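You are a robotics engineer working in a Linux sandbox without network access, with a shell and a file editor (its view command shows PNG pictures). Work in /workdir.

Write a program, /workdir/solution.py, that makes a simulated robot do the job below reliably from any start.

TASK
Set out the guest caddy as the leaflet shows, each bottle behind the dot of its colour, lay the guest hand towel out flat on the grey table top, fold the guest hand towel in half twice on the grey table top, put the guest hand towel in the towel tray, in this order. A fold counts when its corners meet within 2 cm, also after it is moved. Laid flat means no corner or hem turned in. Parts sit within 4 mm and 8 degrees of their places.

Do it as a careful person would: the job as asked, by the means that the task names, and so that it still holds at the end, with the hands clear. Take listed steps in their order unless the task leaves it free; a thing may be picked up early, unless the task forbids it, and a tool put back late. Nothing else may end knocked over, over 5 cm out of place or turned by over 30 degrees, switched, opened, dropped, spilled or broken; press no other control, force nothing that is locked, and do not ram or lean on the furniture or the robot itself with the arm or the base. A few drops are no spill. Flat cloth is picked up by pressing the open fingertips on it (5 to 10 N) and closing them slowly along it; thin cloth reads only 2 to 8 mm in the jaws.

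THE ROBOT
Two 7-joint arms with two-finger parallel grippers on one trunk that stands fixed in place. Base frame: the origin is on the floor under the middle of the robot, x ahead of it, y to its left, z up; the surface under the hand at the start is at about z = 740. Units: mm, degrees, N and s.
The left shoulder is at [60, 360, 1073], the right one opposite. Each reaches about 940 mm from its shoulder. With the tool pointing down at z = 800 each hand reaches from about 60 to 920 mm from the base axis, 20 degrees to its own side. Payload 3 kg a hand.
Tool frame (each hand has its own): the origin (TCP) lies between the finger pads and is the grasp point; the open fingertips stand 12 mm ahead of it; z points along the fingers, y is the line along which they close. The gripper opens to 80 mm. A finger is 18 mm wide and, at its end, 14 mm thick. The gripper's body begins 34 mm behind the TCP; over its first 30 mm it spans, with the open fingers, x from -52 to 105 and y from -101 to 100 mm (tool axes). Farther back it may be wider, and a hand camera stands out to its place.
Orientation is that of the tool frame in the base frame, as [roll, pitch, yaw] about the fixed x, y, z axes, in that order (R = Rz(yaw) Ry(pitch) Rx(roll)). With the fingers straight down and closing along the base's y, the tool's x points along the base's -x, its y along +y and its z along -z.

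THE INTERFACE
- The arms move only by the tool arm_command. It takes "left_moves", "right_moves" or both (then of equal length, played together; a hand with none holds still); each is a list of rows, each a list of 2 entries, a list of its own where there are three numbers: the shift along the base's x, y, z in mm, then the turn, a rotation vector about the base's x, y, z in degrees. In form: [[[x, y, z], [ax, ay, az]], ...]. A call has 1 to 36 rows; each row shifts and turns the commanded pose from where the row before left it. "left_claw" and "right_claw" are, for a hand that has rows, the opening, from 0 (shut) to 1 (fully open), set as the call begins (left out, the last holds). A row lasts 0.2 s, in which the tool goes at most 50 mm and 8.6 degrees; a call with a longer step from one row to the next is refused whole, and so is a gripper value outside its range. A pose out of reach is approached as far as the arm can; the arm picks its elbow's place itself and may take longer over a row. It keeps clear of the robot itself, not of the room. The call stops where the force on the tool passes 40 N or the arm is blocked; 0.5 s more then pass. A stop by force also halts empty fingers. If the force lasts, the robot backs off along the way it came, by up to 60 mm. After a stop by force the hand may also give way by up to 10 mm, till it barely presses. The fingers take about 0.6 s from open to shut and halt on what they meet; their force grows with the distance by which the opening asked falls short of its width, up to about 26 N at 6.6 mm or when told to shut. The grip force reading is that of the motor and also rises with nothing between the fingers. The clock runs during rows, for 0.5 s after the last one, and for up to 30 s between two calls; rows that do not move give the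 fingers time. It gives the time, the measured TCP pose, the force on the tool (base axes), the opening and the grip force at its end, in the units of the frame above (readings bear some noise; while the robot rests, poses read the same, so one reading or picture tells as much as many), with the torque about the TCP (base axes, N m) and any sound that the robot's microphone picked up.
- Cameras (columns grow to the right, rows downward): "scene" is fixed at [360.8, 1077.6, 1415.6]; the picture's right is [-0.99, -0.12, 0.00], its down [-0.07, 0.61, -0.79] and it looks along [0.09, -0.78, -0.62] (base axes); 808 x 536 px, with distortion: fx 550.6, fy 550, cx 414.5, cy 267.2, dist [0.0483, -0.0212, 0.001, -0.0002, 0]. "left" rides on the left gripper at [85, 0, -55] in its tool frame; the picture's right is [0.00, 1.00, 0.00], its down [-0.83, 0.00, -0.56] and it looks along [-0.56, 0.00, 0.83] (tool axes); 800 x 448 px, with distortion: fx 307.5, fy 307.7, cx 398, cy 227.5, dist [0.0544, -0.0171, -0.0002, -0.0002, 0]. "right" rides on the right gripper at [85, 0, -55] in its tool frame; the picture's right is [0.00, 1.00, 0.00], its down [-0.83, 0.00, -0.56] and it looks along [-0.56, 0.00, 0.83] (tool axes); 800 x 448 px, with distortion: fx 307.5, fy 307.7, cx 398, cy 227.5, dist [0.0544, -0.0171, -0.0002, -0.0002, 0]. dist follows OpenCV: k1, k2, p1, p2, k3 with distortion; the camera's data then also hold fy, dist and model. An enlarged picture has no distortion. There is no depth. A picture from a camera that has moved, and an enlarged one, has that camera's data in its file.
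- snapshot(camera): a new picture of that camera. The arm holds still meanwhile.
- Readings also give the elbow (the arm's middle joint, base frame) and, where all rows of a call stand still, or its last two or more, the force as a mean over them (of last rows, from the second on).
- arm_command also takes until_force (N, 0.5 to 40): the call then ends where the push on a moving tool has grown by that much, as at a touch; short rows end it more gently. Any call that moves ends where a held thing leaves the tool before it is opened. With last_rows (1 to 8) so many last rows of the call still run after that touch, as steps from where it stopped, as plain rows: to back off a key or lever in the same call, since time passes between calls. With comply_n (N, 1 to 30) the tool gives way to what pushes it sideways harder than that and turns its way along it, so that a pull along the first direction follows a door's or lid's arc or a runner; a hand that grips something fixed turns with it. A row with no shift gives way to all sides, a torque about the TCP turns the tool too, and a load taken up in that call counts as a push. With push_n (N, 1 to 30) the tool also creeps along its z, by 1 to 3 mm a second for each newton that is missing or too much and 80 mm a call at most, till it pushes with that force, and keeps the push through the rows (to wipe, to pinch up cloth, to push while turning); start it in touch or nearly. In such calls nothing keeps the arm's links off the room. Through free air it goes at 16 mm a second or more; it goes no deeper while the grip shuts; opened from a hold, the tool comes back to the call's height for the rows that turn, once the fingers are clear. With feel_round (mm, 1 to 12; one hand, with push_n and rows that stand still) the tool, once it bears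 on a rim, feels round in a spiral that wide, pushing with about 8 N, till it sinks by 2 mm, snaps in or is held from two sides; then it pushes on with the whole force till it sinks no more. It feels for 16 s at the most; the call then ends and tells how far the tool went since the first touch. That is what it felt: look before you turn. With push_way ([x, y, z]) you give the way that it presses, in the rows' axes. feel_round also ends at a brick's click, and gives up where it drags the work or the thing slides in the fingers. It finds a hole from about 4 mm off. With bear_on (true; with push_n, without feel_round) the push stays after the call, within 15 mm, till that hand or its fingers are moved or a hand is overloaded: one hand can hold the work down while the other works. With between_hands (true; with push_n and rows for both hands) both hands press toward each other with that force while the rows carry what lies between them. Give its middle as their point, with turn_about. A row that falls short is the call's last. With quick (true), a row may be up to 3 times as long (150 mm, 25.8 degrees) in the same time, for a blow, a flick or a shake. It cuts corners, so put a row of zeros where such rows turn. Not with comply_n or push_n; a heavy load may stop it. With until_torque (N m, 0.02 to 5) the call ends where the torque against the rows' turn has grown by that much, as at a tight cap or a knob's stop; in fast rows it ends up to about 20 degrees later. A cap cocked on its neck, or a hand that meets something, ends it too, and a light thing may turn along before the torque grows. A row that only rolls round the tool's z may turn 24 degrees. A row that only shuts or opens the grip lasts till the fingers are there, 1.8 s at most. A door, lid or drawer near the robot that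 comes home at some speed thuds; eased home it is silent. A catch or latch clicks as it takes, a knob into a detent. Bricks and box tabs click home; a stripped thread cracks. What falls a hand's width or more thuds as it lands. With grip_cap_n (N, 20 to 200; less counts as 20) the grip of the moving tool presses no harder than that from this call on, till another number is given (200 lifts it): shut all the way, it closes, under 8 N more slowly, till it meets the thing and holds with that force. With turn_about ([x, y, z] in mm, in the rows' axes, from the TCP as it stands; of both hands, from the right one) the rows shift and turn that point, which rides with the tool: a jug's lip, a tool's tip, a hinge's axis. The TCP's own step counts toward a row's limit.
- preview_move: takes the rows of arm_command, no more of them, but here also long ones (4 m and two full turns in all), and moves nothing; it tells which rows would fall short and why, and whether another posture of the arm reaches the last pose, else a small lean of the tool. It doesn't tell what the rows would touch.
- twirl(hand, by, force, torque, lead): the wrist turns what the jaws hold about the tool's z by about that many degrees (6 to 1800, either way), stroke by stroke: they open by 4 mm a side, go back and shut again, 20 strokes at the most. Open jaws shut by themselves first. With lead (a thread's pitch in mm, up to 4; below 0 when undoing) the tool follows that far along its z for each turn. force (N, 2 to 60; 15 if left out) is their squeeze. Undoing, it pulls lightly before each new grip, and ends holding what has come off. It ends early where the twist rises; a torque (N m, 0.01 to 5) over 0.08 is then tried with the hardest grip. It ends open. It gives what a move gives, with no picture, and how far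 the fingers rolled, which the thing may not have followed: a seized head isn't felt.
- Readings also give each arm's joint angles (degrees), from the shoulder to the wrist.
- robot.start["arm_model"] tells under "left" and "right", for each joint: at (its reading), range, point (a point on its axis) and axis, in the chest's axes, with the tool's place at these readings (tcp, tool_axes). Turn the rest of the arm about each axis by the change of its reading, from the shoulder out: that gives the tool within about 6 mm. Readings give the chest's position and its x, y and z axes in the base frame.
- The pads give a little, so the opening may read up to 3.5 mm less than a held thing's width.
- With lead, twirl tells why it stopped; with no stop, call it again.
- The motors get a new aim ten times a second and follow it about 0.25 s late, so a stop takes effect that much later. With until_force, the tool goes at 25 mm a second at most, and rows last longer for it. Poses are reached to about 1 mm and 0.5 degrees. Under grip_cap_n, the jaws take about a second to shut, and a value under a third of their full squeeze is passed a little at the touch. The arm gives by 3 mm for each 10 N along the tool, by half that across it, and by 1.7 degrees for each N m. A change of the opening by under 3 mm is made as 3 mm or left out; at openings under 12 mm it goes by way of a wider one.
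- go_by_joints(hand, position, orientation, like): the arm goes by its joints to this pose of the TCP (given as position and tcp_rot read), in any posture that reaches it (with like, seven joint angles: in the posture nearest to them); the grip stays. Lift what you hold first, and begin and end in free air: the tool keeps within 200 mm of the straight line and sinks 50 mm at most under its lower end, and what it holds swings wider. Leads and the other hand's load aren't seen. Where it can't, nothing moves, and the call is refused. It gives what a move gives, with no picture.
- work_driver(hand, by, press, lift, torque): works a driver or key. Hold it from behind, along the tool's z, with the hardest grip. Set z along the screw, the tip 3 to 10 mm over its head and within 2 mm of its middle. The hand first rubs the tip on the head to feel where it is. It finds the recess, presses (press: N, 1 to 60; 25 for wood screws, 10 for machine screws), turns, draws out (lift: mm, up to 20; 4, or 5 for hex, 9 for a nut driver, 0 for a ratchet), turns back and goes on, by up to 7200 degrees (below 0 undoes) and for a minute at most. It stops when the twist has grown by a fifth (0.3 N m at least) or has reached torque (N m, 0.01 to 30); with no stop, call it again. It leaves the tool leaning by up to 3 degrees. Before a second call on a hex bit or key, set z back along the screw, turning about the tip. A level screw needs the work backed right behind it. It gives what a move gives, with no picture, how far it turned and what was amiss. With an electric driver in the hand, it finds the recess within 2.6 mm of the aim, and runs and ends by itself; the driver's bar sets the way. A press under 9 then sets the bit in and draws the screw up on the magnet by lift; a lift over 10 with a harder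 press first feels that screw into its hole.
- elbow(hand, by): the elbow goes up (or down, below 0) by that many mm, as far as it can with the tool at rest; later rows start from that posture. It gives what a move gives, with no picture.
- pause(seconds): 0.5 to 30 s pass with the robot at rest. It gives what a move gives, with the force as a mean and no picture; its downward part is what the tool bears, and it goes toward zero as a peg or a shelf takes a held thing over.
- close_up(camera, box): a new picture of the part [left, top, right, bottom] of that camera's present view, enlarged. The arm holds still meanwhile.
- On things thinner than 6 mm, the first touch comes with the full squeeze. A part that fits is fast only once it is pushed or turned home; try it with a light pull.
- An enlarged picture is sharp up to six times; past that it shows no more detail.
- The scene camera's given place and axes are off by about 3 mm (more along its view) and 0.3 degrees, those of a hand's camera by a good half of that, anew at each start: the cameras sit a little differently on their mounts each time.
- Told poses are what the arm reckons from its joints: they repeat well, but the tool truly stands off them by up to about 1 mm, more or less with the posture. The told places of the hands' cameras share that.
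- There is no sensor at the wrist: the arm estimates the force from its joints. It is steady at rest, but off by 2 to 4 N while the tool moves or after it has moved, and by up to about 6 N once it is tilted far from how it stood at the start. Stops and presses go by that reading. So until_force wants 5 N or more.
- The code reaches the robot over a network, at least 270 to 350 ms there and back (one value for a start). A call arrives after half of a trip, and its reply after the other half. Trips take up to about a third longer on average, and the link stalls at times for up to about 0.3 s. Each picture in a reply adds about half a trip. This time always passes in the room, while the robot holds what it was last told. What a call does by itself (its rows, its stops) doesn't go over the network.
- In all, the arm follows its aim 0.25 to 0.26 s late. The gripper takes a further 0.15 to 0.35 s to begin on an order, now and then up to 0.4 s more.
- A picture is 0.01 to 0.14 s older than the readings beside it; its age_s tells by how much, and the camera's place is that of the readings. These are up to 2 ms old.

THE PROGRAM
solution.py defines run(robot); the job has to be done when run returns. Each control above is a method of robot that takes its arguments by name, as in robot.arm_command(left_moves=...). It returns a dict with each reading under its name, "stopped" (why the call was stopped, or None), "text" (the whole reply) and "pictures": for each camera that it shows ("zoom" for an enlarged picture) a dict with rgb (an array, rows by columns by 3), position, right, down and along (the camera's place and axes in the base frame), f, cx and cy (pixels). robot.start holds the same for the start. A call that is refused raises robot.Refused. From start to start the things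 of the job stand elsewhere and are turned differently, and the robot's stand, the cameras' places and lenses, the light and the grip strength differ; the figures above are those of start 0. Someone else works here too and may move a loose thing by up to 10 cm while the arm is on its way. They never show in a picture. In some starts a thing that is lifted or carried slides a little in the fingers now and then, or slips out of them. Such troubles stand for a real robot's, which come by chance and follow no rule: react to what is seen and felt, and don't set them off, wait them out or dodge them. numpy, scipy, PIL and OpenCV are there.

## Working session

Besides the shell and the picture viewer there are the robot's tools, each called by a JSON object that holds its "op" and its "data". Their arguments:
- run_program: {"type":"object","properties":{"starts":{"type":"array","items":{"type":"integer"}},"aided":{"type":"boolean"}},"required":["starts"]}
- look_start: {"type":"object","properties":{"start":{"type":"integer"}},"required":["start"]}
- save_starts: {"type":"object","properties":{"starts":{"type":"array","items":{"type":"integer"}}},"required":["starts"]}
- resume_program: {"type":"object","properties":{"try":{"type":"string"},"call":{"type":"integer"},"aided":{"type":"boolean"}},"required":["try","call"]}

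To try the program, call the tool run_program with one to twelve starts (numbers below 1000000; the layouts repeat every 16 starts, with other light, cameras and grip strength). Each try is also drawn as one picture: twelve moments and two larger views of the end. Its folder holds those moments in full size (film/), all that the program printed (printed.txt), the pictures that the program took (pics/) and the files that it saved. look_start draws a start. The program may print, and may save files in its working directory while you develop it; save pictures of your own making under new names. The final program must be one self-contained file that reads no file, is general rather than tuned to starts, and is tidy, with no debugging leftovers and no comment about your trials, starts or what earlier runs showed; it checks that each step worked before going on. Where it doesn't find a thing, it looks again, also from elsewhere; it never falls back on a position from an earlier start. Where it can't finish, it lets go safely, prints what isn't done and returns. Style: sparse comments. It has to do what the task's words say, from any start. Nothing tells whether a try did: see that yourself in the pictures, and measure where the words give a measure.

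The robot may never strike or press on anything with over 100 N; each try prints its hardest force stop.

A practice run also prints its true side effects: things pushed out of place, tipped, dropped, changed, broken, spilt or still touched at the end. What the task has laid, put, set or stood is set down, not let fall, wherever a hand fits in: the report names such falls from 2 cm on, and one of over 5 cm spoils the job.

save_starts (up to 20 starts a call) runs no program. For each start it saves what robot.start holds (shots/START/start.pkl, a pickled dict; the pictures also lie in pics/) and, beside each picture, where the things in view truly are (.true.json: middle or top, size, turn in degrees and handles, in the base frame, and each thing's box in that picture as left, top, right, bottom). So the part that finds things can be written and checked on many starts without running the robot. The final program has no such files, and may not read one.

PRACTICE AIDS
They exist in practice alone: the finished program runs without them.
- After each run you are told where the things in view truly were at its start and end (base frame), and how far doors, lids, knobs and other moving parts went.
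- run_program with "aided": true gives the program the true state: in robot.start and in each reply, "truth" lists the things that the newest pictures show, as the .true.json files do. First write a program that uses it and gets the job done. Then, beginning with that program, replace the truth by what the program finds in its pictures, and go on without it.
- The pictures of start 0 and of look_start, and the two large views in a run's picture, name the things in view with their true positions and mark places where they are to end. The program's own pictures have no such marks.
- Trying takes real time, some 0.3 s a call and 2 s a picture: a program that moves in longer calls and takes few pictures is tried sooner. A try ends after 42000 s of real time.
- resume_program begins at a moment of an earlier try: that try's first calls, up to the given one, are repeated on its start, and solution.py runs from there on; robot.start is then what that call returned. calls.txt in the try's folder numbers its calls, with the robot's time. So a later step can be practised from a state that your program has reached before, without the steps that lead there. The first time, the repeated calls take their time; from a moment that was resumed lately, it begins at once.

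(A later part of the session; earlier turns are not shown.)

```bash
cd /workdir; sed -n 1,420p src/g_towel.py
```

```text
# ---------------------------------------------------------------- holding cloth

# The inner finger pins the cloth so deep from its edge. The outer one pushes the edge up against it, and by its height
# over the table takes that many of the layers. What ends up in the jaws falls flat again when they open.
Pinch = namedtuple("Pinch", "layers taken depth gap inner outer from_side in_jaws")
SINGLE = Pinch(1, 1, 34, 41, 3.6, 1.0, 18, 35)
DOUBLE = Pinch(2, 2, 56, 62, 7.2, 0.3, 15, 49)
PACKET = Pinch(4, 4, 66, 73, 14.4, -0.5, 0, 49)
TOP_LAYER = Pinch(2, 1, 48, 55, 9.0, 9.7, 28, 40)
TOP_CORNER = Pinch(4, 1, 44, 50, 18.4, 19.6, 20, 40)
TOP_HALF = Pinch(4, 2, 60, 67, 18.0, 14.5, 55, 49)
ARM_GIVE = 1.8
AHEAD = vec(1, 0)


def together(*steps):
    return {hand: [step[hand] for step in steps] for hand in steps[0]}


def raised(poses, z):
    return {hand: moved(pose, z=z) for hand, pose in poses.items()}


def tips_of(pose):
    return carry(frame_of(pose), (0, 0, FINGERTIP))


def wrist_gap(poses):
    wrists, tips = (np.subtract(*[carry(frame_of(pose), (0, 0, z)) for pose in poses.values()]) for z in (-207, 0))
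    return min(norm(wrists) - 30 * abs(tips[0]) / norm(tips), norm(tips) + 110)


def elbow_room(poses):
    """0 where two hands have room beside each other, infinite where they would meet."""
    gap = wrist_gap(poses) if len(poses) > 1 else math.inf
    return max(0, 256 - gap) if gap > 205 else math.inf


def eased(poses, line=None):
    """The same fingertips, with the hands leaning as far as their reach needs: along the line, if one is given."""
    choices = []
    for hand, pose in poses.items():
        tips, best = tips_of(pose), []
        sideways = left_of(way(pose[3]))
        for toward in (sideways, way(azimuth(hand, tips))) if line is None else (line,):
            options = [(angle, tips_at(tips[:2], tips[2], pose[3], pose[4:] + angle * toward)) for angle in range(-68, 69, 4)]
            best.append(min(((min(strain(hand, p), 100 + abs(stretch(hand, p) - 450)) + 0.35 * abs(angle)
                              + 20 * max(0, TABLE + 12 - p[2] - (PALM @ axes(p)[2]).min()), p)
                             for angle, p in options), key=cost_of))
        choices.append(best)
    options = [(sum(cost for cost, _ in choice), dict(zip(poses, (pose for _, pose in choice))))
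               for choice in itertools.product(*choices)]
    return min(options, key=lambda option: option[0] + min(elbow_room(option[1]), 200))[1]


def deeper(pinch, misses):
    more = min(4 * misses, 8, 80 - pinch.gap)
    return pinch._replace(depth=pinch.depth + more, gap=pinch.gap + more, in_jaws=pinch.in_jaws + 0.7 * more)


def facing(corners):
    """For each hand, the way along the hem toward the other."""
    return {hand: unit(corners[OTHER[hand]] - corners[hand]) for hand in corners}


def across(corners, toward):
    normal = left_of(facing(corners)["left"])
    return normal * np.sign(normal @ toward)


def midway(corners):
    return np.mean(list(corners.values()), 0)


def on_hem(hand, spot, along, inward, z, pitch=0.0, roll=0.0):
    """Fingers astride a line along the hem, with the camera outward."""
    return tips_at(spot, z, easy_yaw(hand, spot, heading(along)), pitch * along + roll * inward)


def slope_of(pinch):
    return (pinch.inner - pinch.outer) / (pinch.gap + 14)


def pinching(hand, corner, along, inward, pinch, pitch):
    spot = corner + pinch.from_side * along + (pinch.depth - pinch.gap / 2) * inward
    z = TABLE + 0.3 + pinch.inner - slope_of(pinch) * pinch.gap / 2 + 0.157 * abs(pitch)
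    return on_hem(hand, spot, along, inward, z, pitch, math.degrees(slope_of(pinch)))


def inward_of(pose, pinch):
    closing = left_of(way(pose[3]))
    return closing * np.sign(closing @ pose[4:] * slope_of(pinch))


def respaced(corners, span):
    """Corners so far apart; of two that lie one behind the other, the far one stays."""
    along, excess = facing(corners), norm(np.subtract(*corners.values())) - span
    return {hand: corner + along[hand] * excess * (1 + along[hand][0]) / 2 for hand, corner in corners.items()}


def abreast(hands, half, middle, z, onward=AHEAD):
    """Poses that hold a hem so high, square to the way onward."""
    return eased({hand: tips_at(middle + half * SIDE[hand] * left_of(onward), TABLE + z, heading(onward) - 90 * SIDE[hand])
                  for hand in hands})


def swing(start, goal):
    """Steps from one hold to another in which the hands turn round their middle, and rise early."""
    ends = [{hand: tips_of(pose) for hand, pose in poses.items()} for poses in (start, goal)]
    steps = []
    for share in (0.25, 0.5, 0.75):
        step, middle = {}, np.average([midway(end) for end in ends], 0, (1 - share, share))
        for hand in start:
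            first, last = (end[hand][:2] - midway(end)[:2] for end in ends)
            angle = heading(last) + (1 - share) * wrap(heading(first) - heading(last))
            xy = middle[:2] + np.interp(share, (0, 1), (norm(first), norm(last))) * way(angle)
            z = np.interp(math.sqrt(share), (0, 1), [end[hand][2] for end in ends])
            step[hand] = tips_at(xy, z, np.interp(share, (0, 1), (start[hand][3], goal[hand][3])))
        steps.append(eased(step))
    return steps + [goal]


def trailing(hands, half, origin, onward, length, spare=0):
    """Steps from where the towel hangs free to where its held hem lies at the origin, and the rest onward from it.
    The free end lands nearer by the spare length, which piles up under the hands."""
    path = np.array([(length + 44, length + 14)] * 5 + [(length + 4, length - 16), (0.815 * length, 0.85 * length),
                                                         (0.45 * length, 0.44 * length), (60, 48), (SINGLE.in_jaws, 10)])
    if spare:
        path = np.maximum(path - (spare, 0), (75, 45))
    return [abreast(hands, half, origin + far * onward, z, onward) for far, z in path]


def clear_of(blocks, poses):
    """The same poses, raised as far as the hands need."""
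    return next((higher for higher in (raised(poses, z) for z in range(0, 160, 12))
                 if all(crowding(pose, 30, blocks) < math.inf for pose in higher.values())), raised(poses, 160))


def pinch_room(pose, pinch, blocks, room=12.0):
    """The crowding of a pinch, which must not get a wall between its fingers."""
    return max(crowding(moved(pose, z=3), gap, blocks, room=room) for gap in (pinch.gap, pinch.gap - 22))


def level_quad(near, depth):
    return near + np.array([(depth, -0.5), (depth, 0.5), (0, 0.5), (0, -0.5)]) * (1, WIDTH)


# ---------------------------------------------------------------- the towel

Stroke = namedtuple("Stroke", "cost starts targets pitches picks drops")
FOLDED_LENGTH, FOLDED_WIDTH = 207.0, 153.0
SHAPES = ((LENGTH, WIDTH, 16), (FOLDED_LENGTH, WIDTH, 24), (FOLDED_LENGTH, FOLDED_WIDTH, 36))
TRAY_FLOOR, TRAY_ROOM = TABLE + 6, vec(138, 103)
# In the second fold the upper layer takes the shorter way round, so the first one sets it a little aside.
SET_ASIDE = 11.0
MEET, PATIENCE = 20.0, 2200.0


class Towel:
    def __init__(self, bench):
        self.bench, self.arms, self.eyes = bench, bench.arms, bench.eyes
        self.note(bench.caddy[:2, 3] + (-70, 380))
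        self.near = self.far = self.sideways = None
        self.misses = self.slides = self.idle = self.crosswise = 0
        self.hint, self.shunned = ([], 0), []
        self.least_area, self.set_aside, self.apart = 0.977, 0.0, {}

    def note(self, where, layers=1, hem_end=0.0):
        """Notes how the towel has been left."""
        self.where, self.layers, self.hem_end = where, layers, hem_end
        self.upper_hem, self.tries, self.lift = None, 0, 0.0

    # ---- seeing

    def look(self, layers=1):
        """The whole outline, from above."""
        best = None
        for distance, shift in ((560, 0), (560, 0), (620, 0), (620, 250), (620, -250)):
            view = self.bench.look_at(self.where + (-15, shift), distance - 50 * layers)
            self.bench.spot_tray([view])
            outline = Outline(view, layers)
            if outline.area:
                best, self.where = outline, outline.middle
                if outline.seen.mean() > (0.995 if distance < 600 else 0.9):
                    break
        if best is None:
            raise GiveUp("the towel isn't found")
        return best

    def sight(self, corners, outward, layers, within):
        """Each hand's camera finds its corner anew; None if one doesn't."""
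        along, found = facing(corners), {}
        for hand, corner in corners.items():
            outline = Outline(self.eyes.look(hand), layers)
            found[hand] = outline.square_corner(corner, heading(outward - along[hand]), within)
        return None if any(corner is None for corner in found.values()) else found

    # ---- planning

    def stroke(self, starts, targets, pinch, blocks):
        """The best lean of each hand along the hem for taking these corners to those."""
        onward, rated = unit(midway(targets) - midway(starts)), {}
        for hand in HANDS:
            along, ahead, rated[hand] = facing(starts)[hand], facing(targets)[hand], []
            for pitch in range(-30, 31, 6):
                poses = [pinching(hand, starts[hand], along, across(starts, onward), pinch, pitch),
                         on_hem(hand, targets[hand] + pinch.from_side * ahead - pinch.in_jaws * onward, ahead, onward,
                                TABLE + 6 + 12 * pinch.taken, pitch)]
                cost = sum(strain(hand, pose) for pose in poses) + 0.3 * abs(pitch) + 0.4 * max(0, 24 * along[0] - pitch) * (along[0] > 0.7)
                if cost < math.inf:
                    rated[hand].append((cost + sum(crowding(moved(pose, z=2), pinch.gap, blocks) for pose in poses), pitch, *poses))
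        options = [Stroke(math.inf, starts, targets, None, None, None)]
        for pair in itertools.product(*rated.values()):
            costs, pitches, picks, drops = (dict(zip(HANDS, values)) for values in zip(*pair))
            options.append(Stroke(sum(costs.values()) + elbow_room(picks), starts, targets, pitches, picks, drops))
        return min(options, key=cost_of)

    def first_strokes(self, quad, far, blocks):
        targets = {hand: far + (0, WIDTH / 2 * SIDE[hand]) for hand in HANDS}
        return [self.stroke({"left": quad[2], "right": quad[3]}, targets, SINGLE, blocks)]

    def second_strokes(self, quad, sideways, blocks):
        order = (0, 1) if sideways > 0 else (1, 0)
        return sorted((self.stroke(*({far: quad[a], OTHER[far]: quad[3 - a]} for a in order), DOUBLE, blocks)
                       for far in HANDS), key=cost_of)

    def choose_site(self):
        """Where the near hem is to lie when the towel is spread, where the far one when it is folded,
        and toward which side the second fold goes."""
        blocks, edge, rated = self.bench.blocks(), self.bench.edge, []
        area = lattice((0, LENGTH), (-WIDTH / 2, WIDTH / 2), step=12)
        area = area[np.abs((area - (LENGTH / 2, 0)) / (LENGTH, WIDTH)).max(1) > 0.49]
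        for near in lattice((edge + 12, edge + 132), self.bench.caddy[1, 3] + (270, 550), step=8):
            clear = np.array([block.beside(area + near).min() for block in blocks])
            folded = min(norm(near + (9, 135 * SIDE[hand]) - SHOULDER[hand][:2]) for hand in HANDS)
            far = max(norm(near + (LENGTH, 135 * SIDE[hand]) - SHOULDER[hand][:2]) for hand in HANDS)
            rated.append((np.sum((40 - clear).clip(0) ** 2) / 16 + max(0, edge + 34 - near[0]) ** 2 / 8
                          + max(0, 325 - folded) ** 2 / 25 + max(0, far - 790) ** 2 / 400
                          + sum(4 * max(0, 24 - norm(near - old)) for old in self.shunned), near))
        for _, self.near in sorted(rated, key=cost_of)[:40]:
            if self.first_strokes(level_quad(self.near, LENGTH), self.near + (280, 0), blocks)[0].cost < math.inf:
                break
        rated = []
        for shift in lattice((200, 320), (-40, 40), step=40):
            far = self.near + shift
            clear = min(block.beside(area * (0.6, 1) + far - (FOLDED_LENGTH + 20, 0)).min() for block in blocks)
            cost = (self.first_strokes(level_quad(self.near, LENGTH), far, blocks)[0].cost + max(0, 45 - clear) ** 2 / 12
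                    + 0.3 * abs(shift[1]) + 0.03 * abs(far[0] - 580))
            half = level_quad(far - (FOLDED_LENGTH, 0), FOLDED_LENGTH)
            rated += [(cost + stroke.cost - 4 * sideways, far, sideways, stroke)
                      for sideways in (1, -1) for stroke in self.second_strokes(half, sideways, blocks)]
        rated.sort(key=cost_of)
        _, self.far, self.sideways, _ = next((option for option in rated if option[0] < math.inf
                                              and self.approach(option[3].picks, option[3].drops)), rated[0])
        self.shunned.append(self.near)

    def grips(self, hand, corner, sense, pinch, blocks):
        """(cost, pose) for the ways to pinch the hem that leaves a corner anticlockwise (1) or clockwise (-1)."""
        hem, found = heading(corner.inward) - sense * corner.angle / 2, []
        side = pinch.from_side + np.clip(pinch.depth / math.tan(math.radians(min(corner.angle, 90))), 0, 16)
        for skew, pitch in itertools.product((0, -14, 16, -26, 32), range(-36, 37, 6)):
            if pitch == -36 and found and min(map(cost_of, found)) < 15 + abs(skew):
                break
            along = way(hem - sense * skew)
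            at = corner.at + (side - 0.5 * skew) * way(hem) - pinch.from_side * along
            pose = pinching(hand, at, along, sense * left_of(along), pinch, pitch)
            cost = strain(hand, pose) + 0.3 * abs(pitch) + abs(skew) if tips_of(pose)[0] > self.bench.edge + 8 else math.inf
            if cost < math.inf and (crowded := crowding(moved(pose, z=2), pinch.gap, blocks)) < 15:
                found.append((cost + crowded, pose))
        return found

    def hem_grips(self, first, second, pinch):
        """Poses of both hands for pinching the ends of a hem, the best first, then some with more room between them."""
        blocks, found = self.bench.blocks(), []
        for hand in HANDS:
            turning = wrap(heading((first.at - second.at) * SIDE[hand]) - 90)
            if abs(turning) > 135:
                continue
            untwisted = ([grip for grip in self.grips(h, *end, pinch, blocks) if abs(grip[1][3] + 90 * SIDE[h] - turning) < 120]
                         for h, end in ((hand, (first, 1)), (OTHER[hand], (second, -1))))
            options = [(a + b + elbow_room({hand: p, OTHER[hand]: q}) + abs(turning) / 4, {hand: p, OTHER[hand]: q})
                       for (a, p), (b, q) in itertools.product(*untwisted)]
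            while options:
                found.append(min(options, key=cost_of))
                options = [option for option in options if wrist_gap(option[1]) > wrist_gap(found[-1][1]) + 35]
        return [poses for cost, poses in sorted(found, key=cost_of)[:5] if cost < 170]

    def crosswise_site(self):
        """Where to lay a long hem so that both hands can then take the short one on the right."""
        for shift in sorted(lattice((20, 100), (50, 130), step=40), key=norm):
            near = self.near + shift
            if self.hem_grips(*hem_between(near + (0, -190), near + (WIDTH, -190)), SINGLE):
                return near
        return self.near + (60, 70)

    def plain_grip(self, outline, wanted):
        """A pose for pinching a pleat out of the cloth, well inside the outline and near the wanted spot."""
        blocks, rated = self.bench.blocks(), []
        spots = lattice(*zip(outline.points.min(0), outline.points.max(0)), step=15)
        spots = sorted(spots, key=lambda spot: norm(spot - wanted) - 4 * min(outline.inside(spot), 40))
        tray = Block(self.bench.tray[:3, 3], TABLE + 35, (131, 96), heading(self.bench.tray[:, 0]))
        for rank, spot in enumerate(spots[:60]):
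            in_tray = tray.beside(spot) < -40
            for hand, yaw in itertools.product(HANDS, (0, 45, 90, 135)):
                pose = tips_at(spot, TABLE + 6 + 32 * in_tray, easy_yaw(hand, spot, yaw, 180))
                pose = eased({hand: pose}, way(yaw))[hand]
                cost = strain(hand, pose) + 0.3 * norm(pose[4:]) + rank if spot[0] > self.bench.edge + 45 else math.inf
                if cost < math.inf:
                    rated.append((cost + crowding(pose, 60, blocks), {hand: pose}))
            if rated and min(rated, key=cost_of)[0] < rank + 15:
                break
        return next((poses for cost, poses in sorted(rated, key=cost_of)[:6] if cost < math.inf and self.hover(poses)), None)

    # ---- handling

    def approach(self, poses, *later):
        """Paths to over these poses, if the hands can go on from there through the later ones."""
        for aside in (set(HANDS) - set(poses), HANDS):
            for hand in aside:
                self.bench.park(hand)
            paths = self.arms.routes(eased(raised(poses, 95)), self.bench.headroom())
            if self.arms.can_follow({hand: paths[hand] + [step[hand] for step in (poses, *later)] for hand in poses}):
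                return paths
        return None

    def hover(self, poses, *later):
        paths = self.approach(poses, *later)
        return paths and self.arms.follow(paths, gap=80)

    def pinch(self, poses, pinch):
        arms, near = self.arms, raised(poses, 3 + 2.4 * pinch.layers)
        arms.follow(together(eased(raised(poses, 65)), *[raised(poses, 42)] * 3), gap=pinch.gap)
        arms.follow(together(near), 8, until_force=9)
        if all(arms.pose(hand)[2] < near[hand][2] + 8 for hand in poses):
            arms.follow(together(*[raised(poses, -ARM_GIVE)] * 2), 0.8 + 0.4 * pinch.layers, grip_cap_n=20)
            self.squeeze({hand: inward_of(pose, pinch) for hand, pose in poses.items()}, pinch)
        self.misses = 0 if self.holds(poses) else self.misses + 1
        return not self.misses or self.release(poses, pinch.gap)

    def squeeze(self, inward, pinch):
        """Closes by steps, while the hands follow so that the inner fingers stay where they are."""
        gaps = (pinch.gap, 0.72 * pinch.gap, 0.46 * pinch.gap, 0)
        for wide, narrow, sink in zip(gaps, gaps[1:], (slope_of(pinch), slope_of(pinch) / 2, 0)):
            shift = (wide - max(narrow, 3 * pinch.taken)) / 4
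            self.arms.command({hand: [[(shift * vec(way, -sink)).tolist(), [0, 0, 0]]] * 2 + [STILL]
                               for hand, way in inward.items()}, narrow)
        self.arms.command({hand: [[[0, 0, 5], [0, 0, 0]]] + [STILL] * 2 for hand in inward}, 0)

    def pleat(self, poses):
        """Feels down onto the cloth and pinches it."""
        self.arms.hold(poses, gap=60)
        low = {hand: moved(pose, z=TABLE + 2.5 - carry(frame_of(pose), fingers(60))[:, 2].min()) for hand, pose in poses.items()}
        self.arms.follow(together(low), 5, until_force=6)
        self.arms.hold(poses, 4, push_n=7)
        self.arms.hold(poses, 6, gap=0, push_n=7, grip_cap_n=20)
        return self.holds(poses) or self.release(poses)

    def holds(self, hands):
        return all(1.2 < self.arms.gap(hand) < 27 for hand in hands)

    def held(self, hands):
        return {hand: self.arms.pose(hand) for hand in hands}

    def carry(self, *steps, step=25):
        paths = together(*steps)
        self.arms.follow(paths, step)
        return not self.arms.now["stopped"] and self.arms.lag(paths) < 25 and self.holds(paths)

    def release(self, hands, gap=50, shift=(0, 0)):
        rows = [STILL] * 3 + [[[*map(float, vec(shift) / 3), 0], [0, 0, 0]]] * (3 if any(shift) else 1)
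        self.arms.command(dict.fromkeys(hands, rows), max(gap, *(self.arms.gap(hand) + 8 for hand in hands)))
        poses = self.held(hands)
        self.arms.follow(together(raised(poses, 25), eased(raised(poses, 100))), 20)
        return False

    def diagonal(self, hand):
        onward = unit(vec(LENGTH, 200))
        return trailing([hand], 0, self.near + (15, -100), onward, 440)

    def put_down(self):
        """After a slip, whatever is still held is trailed down toward the robot."""
        self.arms.hold(HANDS, 3)
        poses = self.held(hand for hand in HANDS if self.holds([hand]))
        if poses and midway(poses)[2] > TABLE + 70:
            if len(poses) == 1:
                (hand, pose), = poses.items()
                self.bench.park(OTHER[hand])
                steps = [step for step in self.diagonal(hand)[4:] if step[hand][2] < pose[2] + 30]
            else:
                shift = self.near + (150, 0) - midway(poses)[:2]
                steps = [eased({hand: moved(pose, shift, TABLE + 40 - pose[2]) for hand, pose in poses.items()})]
            self.carry(*[clear_of(self.bench.blocks(), step) for step in steps])
        self.note(self.near + (180, 0), 4 if self.layers == 4 else 1, self.hem_end)
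        return self.release(poses or HANDS)

    def draw_taut(self, half):
        """Parts the hands till the hem between them pulls; gives half their distance."""
        self.arms.follow(together(abreast(HANDS, 190, self.near + (150, 0), 280)), 2, until_force=6)
        return max(half, np.subtract(*[tips_of(self.arms.pose(hand)) for hand in HANDS])[1] / 2 - 2)

    def lay(self, poses, doubled=False, farther=0):
        """Lifts the pinched towel till it hangs, and trails it down onto the site.
        If the hands hold it doubled, the free end is laid where they can take it next."""
        lifted, two_hems = eased(raised(poses, 50)), min(map(self.arms.gap, HANDS)) > 6.5
        half = np.clip(norm(np.subtract(*map(tips_of, poses.values()))) / 2 - 8, 100, 122)
        if not self.carry(lifted, *swing(lifted, abreast(HANDS, half, self.near + (150, 0), 280)), step=35):
            return self.put_down()
        half, spare = self.draw_taut(half), 100 * doubled
        self.crosswise = self.crosswise + 1 if half > 148 else 0
        if self.crosswise:
            origin, length = self.crosswise_site(), WIDTH
            steps = trailing(HANDS, min(half, 170), origin, AHEAD, WIDTH + 25)
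        else:
            hanging = trailing(HANDS, half, self.near + (farther, 0), AHEAD, LENGTH)[0]
            reached = all(strain(hand, pose) < math.inf for hand, pose in hanging.items())
            origin, length = self.near + (farther * reached, 0), LENGTH - spare
            steps = trailing(HANDS, half, origin, AHEAD, LENGTH, spare)
            self.hint = [origin + (length - 30, WIDTH / 2 * side) for side in (1, -1)], -2
```

```bash
cd /workdir; sed -n 420,800p src/g_towel.py
```

```text
            self.hint = [origin + (length - 30, WIDTH / 2 * side) for side in (1, -1)], -2
        steps = [clear_of(self.bench.blocks(), step) for step in steps]
        if not (self.carry(*swing(self.held(HANDS), steps[0]), step=35) and self.carry(*steps[1:])):
            return self.put_down()
        self.note(origin + (length / 2, 0), 1, 180.0 * two_hems)
        return self.release(HANDS, 32, -36 * AHEAD)

    def shake_out(self, outline):
        """Lets the towel hang from one hand, and trails it down."""
        seen = self.layers == 4 and outline.is_rectangle(*SHAPES[2], self.hem_end) and self.inspect(outline)
        poses = seen and self.take_corner(seen[0], seen[2], TOP_CORNER._replace(outer=TOP_CORNER.outer - 1.5))
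        if not poses:
            poses = self.plain_grip(outline, outline.points[np.argmax(outline.points @ (1, self.sideways))])
            if not poses:
                raise GiveUp("the towel is out of reach")
            if not self.pleat(poses):
                return
        (hand, pose), self.crosswise = *self.held(poses).items(), 0
        self.note(self.near + (180, 0))
        lifted, steps = [eased({hand: moved(pose, z=z)}) for z in (60, 300)], self.diagonal(hand)
        if not (self.carry(*lifted, *swing(lifted[1], steps[0]), step=35) and self.carry(*steps[1:])):
            return self.put_down()
        self.release(poses)

    def drag(self, outline, spot, shift):
        """Draws the cloth near the spot over the table."""
        poses = self.plain_grip(outline, spot)
        if poses and self.pleat(poses):
            lifted = raised(self.held(poses), 12)
            self.carry(lifted, eased({hand: moved(pose, shift) for hand, pose in lifted.items()}), step=15)
            self.release(poses, 70)
        return poses is not None

    def draw_in(self, outline, first, second):
        """Draws a hem that can't be pinched to where both hands have room at it."""
        blocks, ends, shifts = self.bench.blocks(), np.array([first.at, second.at]), lattice((-160, 160), (-160, 160), step=20)
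        places, body = ends + shifts[:, None], outline.points[::10] + 0.7 * shifts[:, None]
        room, clear = (np.min([block.beside(points) for block in blocks], (0, 2)) for points in (places, body))
        outside = places - places.clip((max(self.bench.edge + 50, 385), -270), (700, 270))
        cost = (norm(shifts, axis=1) + 3 * norm(outside, axis=2).sum(1) + 4 * (70 - room).clip(0) + 4 * (10 - clear).clip(0)
                + 8 * (self.bench.edge + 15 - body[..., 0].min(1)).clip(0))
        shift = shifts[np.argmin(cost + 1000 * (norm(shifts, axis=1) < 35))]
        self.hint = ends + shift, -2.5
        return self.drag(outline, ends.mean(0) + 65 * left_of(unit(second.at - first.at)), shift + 30 * unit(shift))

    def draw_aside(self):
        """Draws the towel away from the caddy, and off the parts that it covers."""
        outline, middle = self.look(), self.bench.caddy[:2, 3]
        nearest = outline.points[norm(outline.points - middle, axis=1).argmin()]
        away = unit(unit(outline.middle - nearest) + (0, 1))
        self.drag(outline, nearest + 95 * unit(outline.middle - nearest), 130 * away)

    def peel(self, ends):
        """One try at laying a towel that is folded once by its upper hem."""
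        pinch = TOP_LAYER._replace(outer=TOP_LAYER.outer + self.lift, from_side=TOP_LAYER.from_side + 5 * self.tries)
        self.upper_hem, self.tries = None, self.tries + 1
        poses = next(filter(self.hover, self.hem_grips(*hem_between(*ends), pinch)), None)
        if not (poses and self.pinch(poses, pinch)):
            self.lift -= 1.5
        elif max(map(self.arms.gap, HANDS)) > 7.3:
            self.lift += 2.5
            self.release(HANDS, pinch.gap)
        else:
            self.lay(poses, farther=15)

    def lay_by_hem(self, outline):
        """One try at laying the towel by its likeliest hem; False if none can be reached."""
        (spots, weight), self.hint = self.hint, ([], 0)

        def doubt(hem):
            return hem[0] + weight * all(any(norm(end.at - spot) < 75 for spot in spots) for end in hem[1:])

        pinch, longest = deeper(SINGLE, self.misses), 345 if self.crosswise > 1 else math.inf
        hems = sorted((hem for hem in outline.hems() if norm(hem[1].at - hem[2].at) < longest), key=doubt)[:8]
        for hem in hems:
            ends, second_best = hem[1:], doubt(hem) > doubt(hems[0]) + 0.7
            if second_best and (outline.area < 0.7 or self.crosswise > 1) and self.slides < 2:
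                self.slides += 1
                if self.draw_in(outline, *hems[0][1:]):
                    return True
            poses = next(filter(self.hover, self.hem_grips(*ends, pinch)), None)
            if poses:
                self.slides, self.hint = 0, ([end.at for end in ends], 2 * self.misses - 1)
                if self.pinch(poses, pinch):
                    self.hint = [], 0
                    self.lay(poses, max(map(self.arms.gap, HANDS)) > 5.55 or doubt(hem) > 6)
                return True
        return False

    def spread(self, outline):
        """One round toward a flat towel."""
        if self.layers == 4 and self.tries < 5 and outline.is_rectangle(*SHAPES[2], self.hem_end):
            return self.unfold(outline)
        halved = self.layers == 2 or outline.is_rectangle(*SHAPES[1])
        ends = halved and self.tries < 4 and (self.upper_hem or outline.end_corners(self.hem_end))
        if ends:
            return self.peel(ends)
        layered = self.layers == 4 or any(outline.is_rectangle(*SHAPES[1], ahead) for ahead in (0, 90))
        missed = self.misses > 3 or self.misses and outline.points[:, 0].min() < self.bench.edge
        if layered or missed or not self.lay_by_hem(outline):
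            self.misses = self.slides = 0
            self.shake_out(outline)

    # ---- folding

    def take_hem(self, stroke, pinch):
        """Looks at two corners again from above them, and pinches them; gives the distance between them."""
        inward = across(stroke.starts, midway(stroke.targets) - midway(stroke.starts))
        corners = self.sight(stroke.starts, -inward, pinch.layers, 30)
        if not corners:
            return None
        poses = {hand: pinching(hand, corners[hand], facing(corners)[hand], inward, pinch, stroke.pitches[hand]) for hand in HANDS}
        if not self.pinch(poses, pinch):
            return None
        if min(map(self.arms.gap, HANDS)) < 2.4 * pinch.taken:
            self.misses += 1
            return self.release(HANDS, pinch.gap)
        return norm(np.subtract(*corners.values()))

    def turn_over(self, strokes, pinch, length, aim):
        """Carries a hem over the towel's middle; in the first fold the whole towel is drawn along to the far end of the site.
        It aims by the corners that it sees at the targets. Gives the stroke as it was done, if it was."""
        pinch = deeper(pinch, self.misses)
        stroke = next((s for s in strokes if s.cost < math.inf and self.hover(s.picks, s.drops)), None)
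        span = stroke and self.take_hem(stroke, pinch)
        self.idle = 0 if span else self.idle + 1
        if not span:
            return None
        targets = stroke.targets
        onward = across(targets, midway(targets) - midway(stroke.starts))
        flap, low = length / 2 - pinch.in_jaws, TABLE + 6 + 12 * pinch.taken

        def over(back, z, roll=0):
            corners, along = aim(targets, span), facing(targets)
            poses = {hand: on_hem(hand, corners[hand] + pinch.from_side * along[hand] - back * onward, along[hand],
                                  onward, z + roll / 4, stroke.pitches[hand], -roll) for hand in HANDS}
            return eased(poses, onward) if z > low + 30 else poses

        def arc(along, up, roll=0):
            return over(length / 2 - along * flap, low + up * flap, roll)

        def can_tip(roll):
            poses = arc(1, 0, roll)
            return (sum(strain(hand, pose) + crowding(pose, 50, self.bench.blocks()) for hand, pose in poses.items()) < 20
                    and self.arms.can_follow(together(poses)))

        peel = [{hand: moved(pose, 15 * onward, 40) for hand, pose in self.held(HANDS).items()}]
        peel += [over(back, TABLE + z) for back, z in ((271, 195), (211, 234), (178, 175))] if pinch.layers == 1 else [
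            arc(-0.55, 0.65), arc(-0.05, 0.92)]
        for steps, within in ((peel, 70), (None, 25)):
            if not self.carry(*(steps or (arc(0.4, 0.8), arc(0.64, 0.5), arc(0.82, 0.25)))):
                return self.put_down()
            targets = self.sight(targets, onward, pinch.layers, within) or targets
            onward = across(targets, onward)
        # A single hem is tipped forward, or it may fall back on itself.
        roll = next(filter(can_tip, (22, 15, 8) if pinch.layers == 1 else ()), 0)
        if not self.carry(arc(0.95, 0.06, roll), arc(1, 0, roll), arc(1, 0, roll), step=15):
            return self.put_down()
        self.release(HANDS, pinch.gap + 6, 0.7 * roll * onward)
        self.note(midway(targets) - length / 4 * onward, 2 * pinch.layers)
        return stroke._replace(targets=targets)

    def gauge(self, hand, target, normals, layers):
        """Along the two normals: how far the top layer's corner, and how far the outermost, lie beyond the target."""
        view = self.eyes.look(hand)
        top = top_corner(view, target, normals, layers)
        outer = Outline(view, layers).square_corner(target, heading(normals.sum(0)), 50)
        return None if top is None or outer is None else (normals @ (top - target), normals @ (outer - target))

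    def allowance(self):
        """When patience is at an end, a less neat towel is put away rather than none."""
        late = self.arms.now["t"] - PATIENCE
        return MEET if late < 0 else 1.3 * MEET if late < 300 else 2 * MEET

    def judge(self, stroke, lead):
        """From the upper hem after the first fold: how far apart corners lie, or will after the second."""
        targets, along, onward = stroke.targets, facing(stroke.targets), across(stroke.targets, AHEAD)
        normals = {hand: np.array([onward, -along[hand]]) for hand in HANDS}
        self.arms.follow(together(eased({hand: on_hem(hand, targets[hand] + (55, -22) @ normals[hand], along[hand], onward,
                                                      TABLE + 135, stroke.pitches[hand]) for hand in HANDS})), gap=80)
        seen = {hand: self.gauge(hand, targets[hand], normals[hand], 2) for hand in HANDS}
        if not all(seen.values()):
            return math.inf
        self.upper_hem = [targets[hand] + (seen[hand][1][0], seen[hand][0][1] + 6) @ normals[hand] for hand in ("right", "left")]
        staying, turning = (seen[hand][0] + (1.5, 2) for hand in (lead, OTHER[lead]))
        upper = vec(0.2 * staying[0] + 0.75 * turning[0], 21 - 0.4 * staying[1])
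        self.set_aside = staying[1]
        return max(norm(staying) + 3, norm(upper), norm(turning) - 2)

    def first_fold(self, outline):
        lead = "left" if self.sideways > 0 else "right"

        def aim(targets, span):
            along, onward = facing(targets)[OTHER[lead]], across(targets, AHEAD)
            slack = max(1, norm(np.subtract(*targets.values())) - span)
            # A thin grip holds less of the hem.
            ahead = {hand: np.interp(self.arms.gap(hand), (3.1, 4.3), (7, 0)) for hand in HANDS}
            return {hand: targets[hand] + (SET_ASIDE + sense * slack / 2) * along + (ahead[hand] - short) * onward
                    for hand, sense, short in ((lead, -1, 8), (OTHER[lead], 1, 19))}

        stroke = self.turn_over(self.first_strokes(outline.quad(), self.far, self.bench.blocks()), SINGLE, LENGTH, aim)
        return 1 if stroke and self.judge(stroke, lead) < self.allowance() else 0

    def second_fold(self, outline):
        def aim(targets, span):
            # Carrying the packet will shift its upper half toward the hem end.
            return {hand: corner - (4, (self.set_aside - 7) * self.sideways) for hand, corner in respaced(targets, span - 2).items()}

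        stroke = self.turn_over(self.second_strokes(outline.quad(), self.sideways, self.bench.blocks()), DOUBLE, WIDTH, aim)
        if not stroke:
            return 1
        lowest = max(stroke.targets.values(), key=lambda corner: corner[0]) - (0, self.set_aside * self.sideways)
        self.apart["table"] = self.square_up(self.look(4), self.allowance() - 2, lowest)
        return 2 if self.apart["table"] < self.allowance() else 0

    # ---- the packet

    def in_tray(self, points):
        local = carry(np.linalg.inv(self.bench.tray), at_height(points, TABLE))[..., :2]
        return bool((np.abs(local) < TRAY_ROOM + 4).all())

    def floor(self, xy):
        return TRAY_FLOOR if self.in_tray(xy) else TABLE

    def ways_to_move(self, outline, middle, directions):
        """(cost, way, pinch, steps): the hem end is pinched, lifted till the packet hangs, and trailed down."""
        quad, blocks = outline.quad(self.hem_end), self.bench.blocks(hollow=True)
        along, under = unit(quad[1] - quad[0]), self.floor(outline.middle) - TABLE
        inward, hanging, end = left_of(along), FOLDED_LENGTH - PACKET.in_jaws, FOLDED_LENGTH / 2 - PACKET.in_jaws - 8
        aside = self.sideways * (norm(quad[1] - quad[0]) / 2 - 55)
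        spot = quad[:2].mean(0) + aside * along
        for hand, sense, onward in itertools.product(HANDS, (1, -1), directions):
            picks = [moved(pinching(hand, spot, sense * along, inward, PACKET, pitch), z=under) for pitch in range(-18, 19, 6)]
            cost, pick = min(((strain(hand, pose) + abs(pose[4:] @ along) + pinch_room(pose, PACKET, blocks), pose)
                              for pose in picks), key=cost_of)
            yaw = easy_yaw(hand, middle, pick[3] + heading(onward) - heading(-inward) + 4 * self.sideways)
            steps = [eased({hand: moved(pick, (back * hanging + 25) * inward, up * hanging + 35)})
                     for back, up in ((0.03, 0), (0.2, 0.5), (0.4, 1.2))]
            steps += [eased({hand: tips_at(middle + (aside - 14 * self.sideways) * left_of(onward) + (end - back * hanging) * onward,
                                           TRAY_FLOOR + 28 + up * hanging, yaw)}, onward)
                      for back, up in ((1.05, 1.25), (1.03, 0.88), (0.82, 0.65), (0.42, 0.3), (0.18, 0.08), (0, 0))]
            cost += sum(strain(hand, step[hand]) + 0.2 * norm(step[hand][4:]) for step in steps[3:]) / 3 + 0.05 * abs(yaw - pick[3])
            yield cost + norm(steps[-1][hand][4:]), onward, {hand: pick}, steps

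    def transfer(self, outline, middle, directions):
        """Moves the packet, to lie there with its hem end toward one of the directions."""
        ways = sorted(self.ways_to_move(outline, middle, directions), key=cost_of)
        onward, poses, steps = next((w[1:] for w in ways if w[0] < math.inf and self.hover(w[2], *w[3])), (None,) * 3)
        taken = poses and self.pinch(poses, PACKET)
        self.idle = 0 if taken else self.idle + 1
        if not taken:
            return False
        if not (self.carry(*steps[:4]) and self.arms.hold(poses, 3) and self.carry(*steps[4:])):
            return self.put_down()
        self.release(poses, 80)
        self.note(middle, 4, heading(onward))
        return True

    def open_corner(self, outline):
        """Where the packet's two open sides meet, and their normals."""
        quad = outline.quad(self.hem_end)
        onward = unit(quad[0] - quad[3] + quad[1] - quad[2])
        return quad[int(self.sideways > 0)], np.array([onward, self.sideways * left_of(onward)])

    def inspect(self, outline):
        """Where the packet's top corner lies, the way from there to the outermost, and the normals."""
        (corner, normals), rated = self.open_corner(outline), []
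        for hand, yaw, slant in itertools.product(HANDS, range(0, 360, 30), (0, 12, 24)):
            pose = looking(vec(corner - 5 * normals.sum(0), TABLE + 20), 210, easy_yaw(hand, corner, yaw), slant)
            rated.append((strain(hand, pose) + slant + 0.1 * abs(wrap(yaw - azimuth(hand, corner))), hand, pose))
        _, hand, pose = min(rated, key=cost_of)
        self.bench.park(OTHER[hand])
        self.arms.travel(hand, pose, self.bench.headroom(), gap=80)
        seen = self.gauge(hand, corner, normals, 4)
        return seen and (corner + seen[0] @ normals, (seen[1] - seen[0]) @ normals, normals)

    def take_corner(self, corner, normals, pinch):
        """Pinches the packet's long open side near this corner. Gives the hand's pose, False for a miss, None if no hand fits."""
        (onward, outward), rated = normals, []
        blocks, under = self.bench.blocks(hollow=True), self.floor(corner) - TABLE
        for hand, sense, pitch in itertools.product(HANDS, (1, -1), range(-24, 25, 8)):
            pose = pinching(hand, corner + (sense - 1) * pinch.from_side * onward, -sense * onward, -outward, pinch, pitch)
            pose = moved(pose, z=under)
            rated.append((strain(hand, pose) + 0.4 * abs(pitch) + pinch_room(pose, pinch, blocks, 5), {hand: pose}))
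        poses = next((poses for cost, poses in sorted(rated, key=cost_of)[:5] if cost < math.inf and self.hover(poses)), None)
        return poses and self.pinch(poses, pinch) and poses

    def square_up(self, outline, wanted, lowest=None):
        """How far apart the four corners lie, if need be after a tug at the top one. The lowest can't be seen."""
        lift, tugs, overhang = 0.0, 0, 0.0
        for tries in range(4):
            seen = outline.is_rectangle(*SHAPES[2], self.hem_end) and self.inspect(outline)
            if not seen:
                return math.inf
            corner, beyond, normals = seen
            if lowest is not None and not tries:
                overhang = norm(corner + beyond - lowest) - 5
            short, inward = normals @ beyond - (0, 0.5 if self.in_tray(corner) else 2)
            apart = max(short, math.hypot(0.75 * short, inward), overhang)
            useful = overhang < wanted and apart < 2 * MEET and (short > 10 or not tugs and apart >= self.allowance())
            if apart < wanted or not useful or tugs == 2 or tries == 3:
                return apart
            poses = self.take_corner(corner, normals, TOP_CORNER._replace(outer=TOP_CORNER.outer + lift))
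            single = poses and max(map(self.arms.gap, poses)) < 7.5
            lift += 0 if single else 2.5 if poses else -2
            if single:
                tugs += 1
                (hand, pose), shift = *self.held(poses).items(), (0.7, 0.8) * (normals @ beyond) @ normals
                self.carry(*[{hand: moved(pose, share * shift, z)} for share, z in ((0, 8), (1, 8), (1, 4))], step=4)
            if poses:
                self.release(poses, TOP_CORNER.gap + 6)
            outline = self.look(4)

    def unfold(self, outline):
        """One round toward undoing the second fold, on the table."""
        (corner, normals), pinch = self.open_corner(outline), TOP_HALF._replace(outer=TOP_HALF.outer + self.lift)
        tries = self.tries = self.tries + 1
        poses = None if self.in_tray(outline.middle) else self.take_corner(corner, normals, pinch)
        if poses is None:
            self.transfer(outline, self.far + (-FOLDED_LENGTH / 2, self.sideways * (WIDTH / 4 - 20 * min(tries, 2))), [AHEAD])
            self.tries = tries
            return
        gap = max(map(self.arms.gap, poses)) if poses else 0
        if not 5.8 < gap < 10.7:
            self.lift += 2 if gap > 9 else -2
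            return poses and self.release(poses, pinch.gap)
        (hand, pose), back, blocks = *self.held(poses).items(), -normals[1], self.bench.blocks()
        self.carry(*[clear_of(blocks, eased({hand: moved(pose, far * back, z)}))
                     for far, z in ((10, 30), (50, 78), (110, 95), (170, 70), (205, 22), (220, 3))])
        self.note(outline.middle + 90 * back, 2, heading(normals[0]))
        room = crowding(moved(self.arms.pose(hand), 45 * back), 40, blocks) < math.inf
        self.release(poses, 40, 45 * room * back)

    def stow(self, outline):
        self.bench.find_tray()
        tray = self.bench.tray[:2]
        if not self.transfer(self.look(4), tray[:, 3], [tray[:, 0], -tray[:, 0]]):
            return 2
        outline = self.look(4)
        if not self.in_tray(outline.points):
            return 2
        self.apart["tray"] = self.square_up(outline, self.allowance())
        return 3 if self.apart["tray"] < self.allowance() else 0

    def is_flat(self, outline):
        """A corner that is turned in takes a little from the area. The limit gives way, as the cameras' scale isn't exact."""
        flat = outline.area > self.least_area
        self.least_area -= 0.005 * (not flat)
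        return flat

    def advance(self, folds):
        """Takes the next step with a towel that should have so many folds; gives how many it has then, 3 once it is stowed."""
        outline = self.look(self.layers)
        if self.idle > 3:
            self.idle = 0
            self.choose_site()
        elif outline.is_rectangle(*SHAPES[folds], self.hem_end * (folds == 2)) and (folds or self.is_flat(outline)):
            return (self.first_fold, self.second_fold, self.stow)[folds](outline)
        self.spread(outline)
        return 0

    def put_away(self):
        """Begins again whenever a fold isn't neat. True if the corners met, on the table and in the tray."""
        self.choose_site()
        folds = 0
        while folds < 3:
            if self.arms.now["t"] > PATIENCE + 500 + 70 * folds:
                raise GiveUp("the towel doesn't come out neatly folded")
            folds = self.advance(folds)
        return max(self.apart.values()) < MEET
```

```bash
cd /workdir; cat /tmp/s44.sh; cat dev/w0.py; bash /tmp/s44.sh 045_start273 | cut -c1-220 | head -120
```

```text
for n in "$@"; do echo "== $n"; awk '/choose_site/{p=1} p' /workdir/runs/$n/log.txt | grep -vE "gauge|TRIM|shift|STOP.*force on the tool changed|drop lean|PREVIEW|sight 25|INSP|lay sure|would fall|hems|is_flat -> True|unfold ->|see_brush|look_over|judge" | sed -E 's/ \[\(\[.*\)\]//; s/pinch -> //; s/, 7([0-9][0-9])\]/|\1]/g; s/, /,/g; s/ pitch.*//; s/\]\] [01]\.[0-9]+ [78].*/]]/; s/^[0-9]+ //; s/draw_taut [0-9.]+ ->/taut/; s/stopped in row [0-9]+//; s/; the commanded.*//; /look a0.2[456] \[2/d; /look a0.(49|5[012]) \[/s/ \[\[.*//; /look a(0.9[89]|1.0)/s/ \[\[.*//; /look a/s/ \[\[.*//; /pleat/s/ \[\[.*//; s/\.[0-9] / /' | cut -c1-110 | tr '\n' ';' | sed 's/  */ /g; s/;\([0-9.]* \(ERR\|TRAY\|DONE\)\)/\n\1/g';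 echo; done
import random
rnd=random.SystemRandom()
def tw():
    t=SPY.truth.get('guest hand towel'); return np.array(t['own_corners'],float) if t else np.zeros((4,3))
def twlog(tag):
    t=SPY.truth.get('guest hand towel')
    log(SPY.n,SPY.t,tag,*((np.int32(t['own_corners']).tolist(),t['lies_open'],t['top_z']) if t else ()))
def jaw(A,h): return [np.int32(carry(np.linalg.inv(A.frame(h)),x).round()).tolist() for x in tw() if norm(x-A.frame(h)[:3,3])<55 and x[2]>765]
def who(c,C):
    d=norm(C[:,:2]-c.at,axis=1); return int(d.argmin()) if d.min()<14 else '-'
def heights(A,h,inw):
    F=A.frame(h); g=A.gap(h); t=carry(F,[(0,g/2+3,12),(0,-g/2-3,12)]); t=t[np.argsort(-t[:,:2]@inw)]; return (t[:,2]-740).round(1).tolist()
def I(x): return np.int32(np.round(x)).tolist()
NOTE={}
def trace_towel():
    trace(Towel,'choose_site',lambda s:f'{s.near} {s.far} {s.sideways} edge {s.bench.edge:.0f}')
    trace(Towel,'pinch',lambda s,p,g:f'L{g.layers}/{g.taken} d{g.depth} gap{[NOTE.pop("gap"+h,None) for h in p]} {[NOTE.pop(h,None) for h in p]} pitch{[I(p[h][4:]@way(p[h][3])) for h in p]} at{[I(p[h][:2]) for h in p]}',False)
    trace(Towel,'pleat',lambda s,p:f'{[s.arms.gap(h) for h in p]} {[I(s.arms.pose(h)) for h in p]}',False)
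    for n in ('put_down','drag','shake_out','judge','is_flat','unfold','transfer','draw_aside'): trace(Towel,n,args=False)
    trace(Towel,'draw_taut')
    fq=Towel.squeeze
    def squeeze(s,inward,pinch):
        for h in inward: NOTE[h]=heights(s.arms,h,inward[h]),I(s.arms.now[h+'_contact_force'][2])
        fq(s,inward,pinch)
        for h in inward: NOTE['gap'+h]=s.arms.gap(h)
    Towel.squeeze=squeeze
    f=Towel.sight
    def sight(s,c,o,l,w):
        r=f(s,c,o,l,w); C=tw()
        if w==25 or not r: log(SPY.n,' sight',w,r and [I(r[h]-c[h]) for h in r],'jaw',[jaw(s.arms,h) for h in HANDS],[s.arms.gap(h) for h in HANDS])
        return r
    Towel.sight=sight
    g=Towel.spread
    def spread(s,o):
        log('   hems',' '.join(f'{who(a,tw())}{who(b,tw())}:{d:.1f}' for d,a,b in o.hems()[:4])); return g(s,o)
    Towel.spread=spread
    fg=Towel.gauge
    def gauge(s,hand,target,normals,layers):
        r=fg(s,hand,target,normals,layers); C=tw(); C=C[norm(C[:,:2]-target,axis=1)<70]; C=C[np.argsort(C[:,2])]
        log(SPY.n,' gauge',hand[0],layers,r and (I(r[0]),I(r[1])),'truth low..top',[I(normals@(c[:2]-target))+[int(c[2]-740)] for c in C]); return r
    Towel.gauge=gauge
def sides(o,a=0):
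    q=o.quad(a); return q is not None and I(norm(q-np.roll(q,1,0),axis=1))
def loose(b):
    b.rest=[Block(t['centre'],t['foot_top_z'][1],vec(t['size'][:2])/2,t['yaw']) for n,t in SPY.truth.items() if n in NAMES.values() and 'brush' not in n or n=='toothbrush rest']
def flat(T,rounds=6):
    for k in range(rounds+1):
        o=T.look(); twlog(f'look a{o.area:.2f} {sides(o)}')
        if o.is_rectangle(*SHAPES[0]): return o
        if k<rounds: T.spread(o)
def spreadof(C): return I(max(norm(a-b) for a in C for b in C))
def trayerr(b):
    t=SPY.truth.get('towel tray')
    return t and b.tray is not None and (I(b.tray[:2,3]-t['centre'][:2]),I(wrap(heading(b.tray[:,0])-t['yaw']-90,0,180)))
== 045_start273
355 choose_site -> None [422.2 10.4] [622.2 10.4] 1 edge 386 cpu3;362 look a0.32 False;382 True L1/1 d34 gap[5.1,4.8];391 taut 125.35 ;416 look a0.95 [403,295,408,293];416 is_flat -> False ;438 True L1/1 d34 gap[4.2,4.5]
571 ERR1 1 [-5,11,4] [11,20,15];581 look a0.51 [210,306,208,304];611 True L2/2 d56 gap[5.7,6.9];656 True L4/1 d44 gap[3.3];687 True L4/1 d44 gap[3.3]
703 ERR2 True 19.1 [[-6,11,8],[1,12,12],[-3,-3,29]] 16;729 True L4/4 d66 gap[15.6];745 transfer -> True ;772 True L4/1 d44 gap[3.9]
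787 TRAY False 20.4 [[-8,12,14],[6,7,15],[7,-11,39]] 27;792 transfer -> False ;794 transfer -> False ;796 transfer -> False ;797 transfer -> False ;799 choose_site -> None [422.2 34.4] [622.2 34.4] 1 edge 386 cpu3;799 tr
1494 DONE {'caddy': [],'towel': ['its corners meeting within 2 cm']};
```

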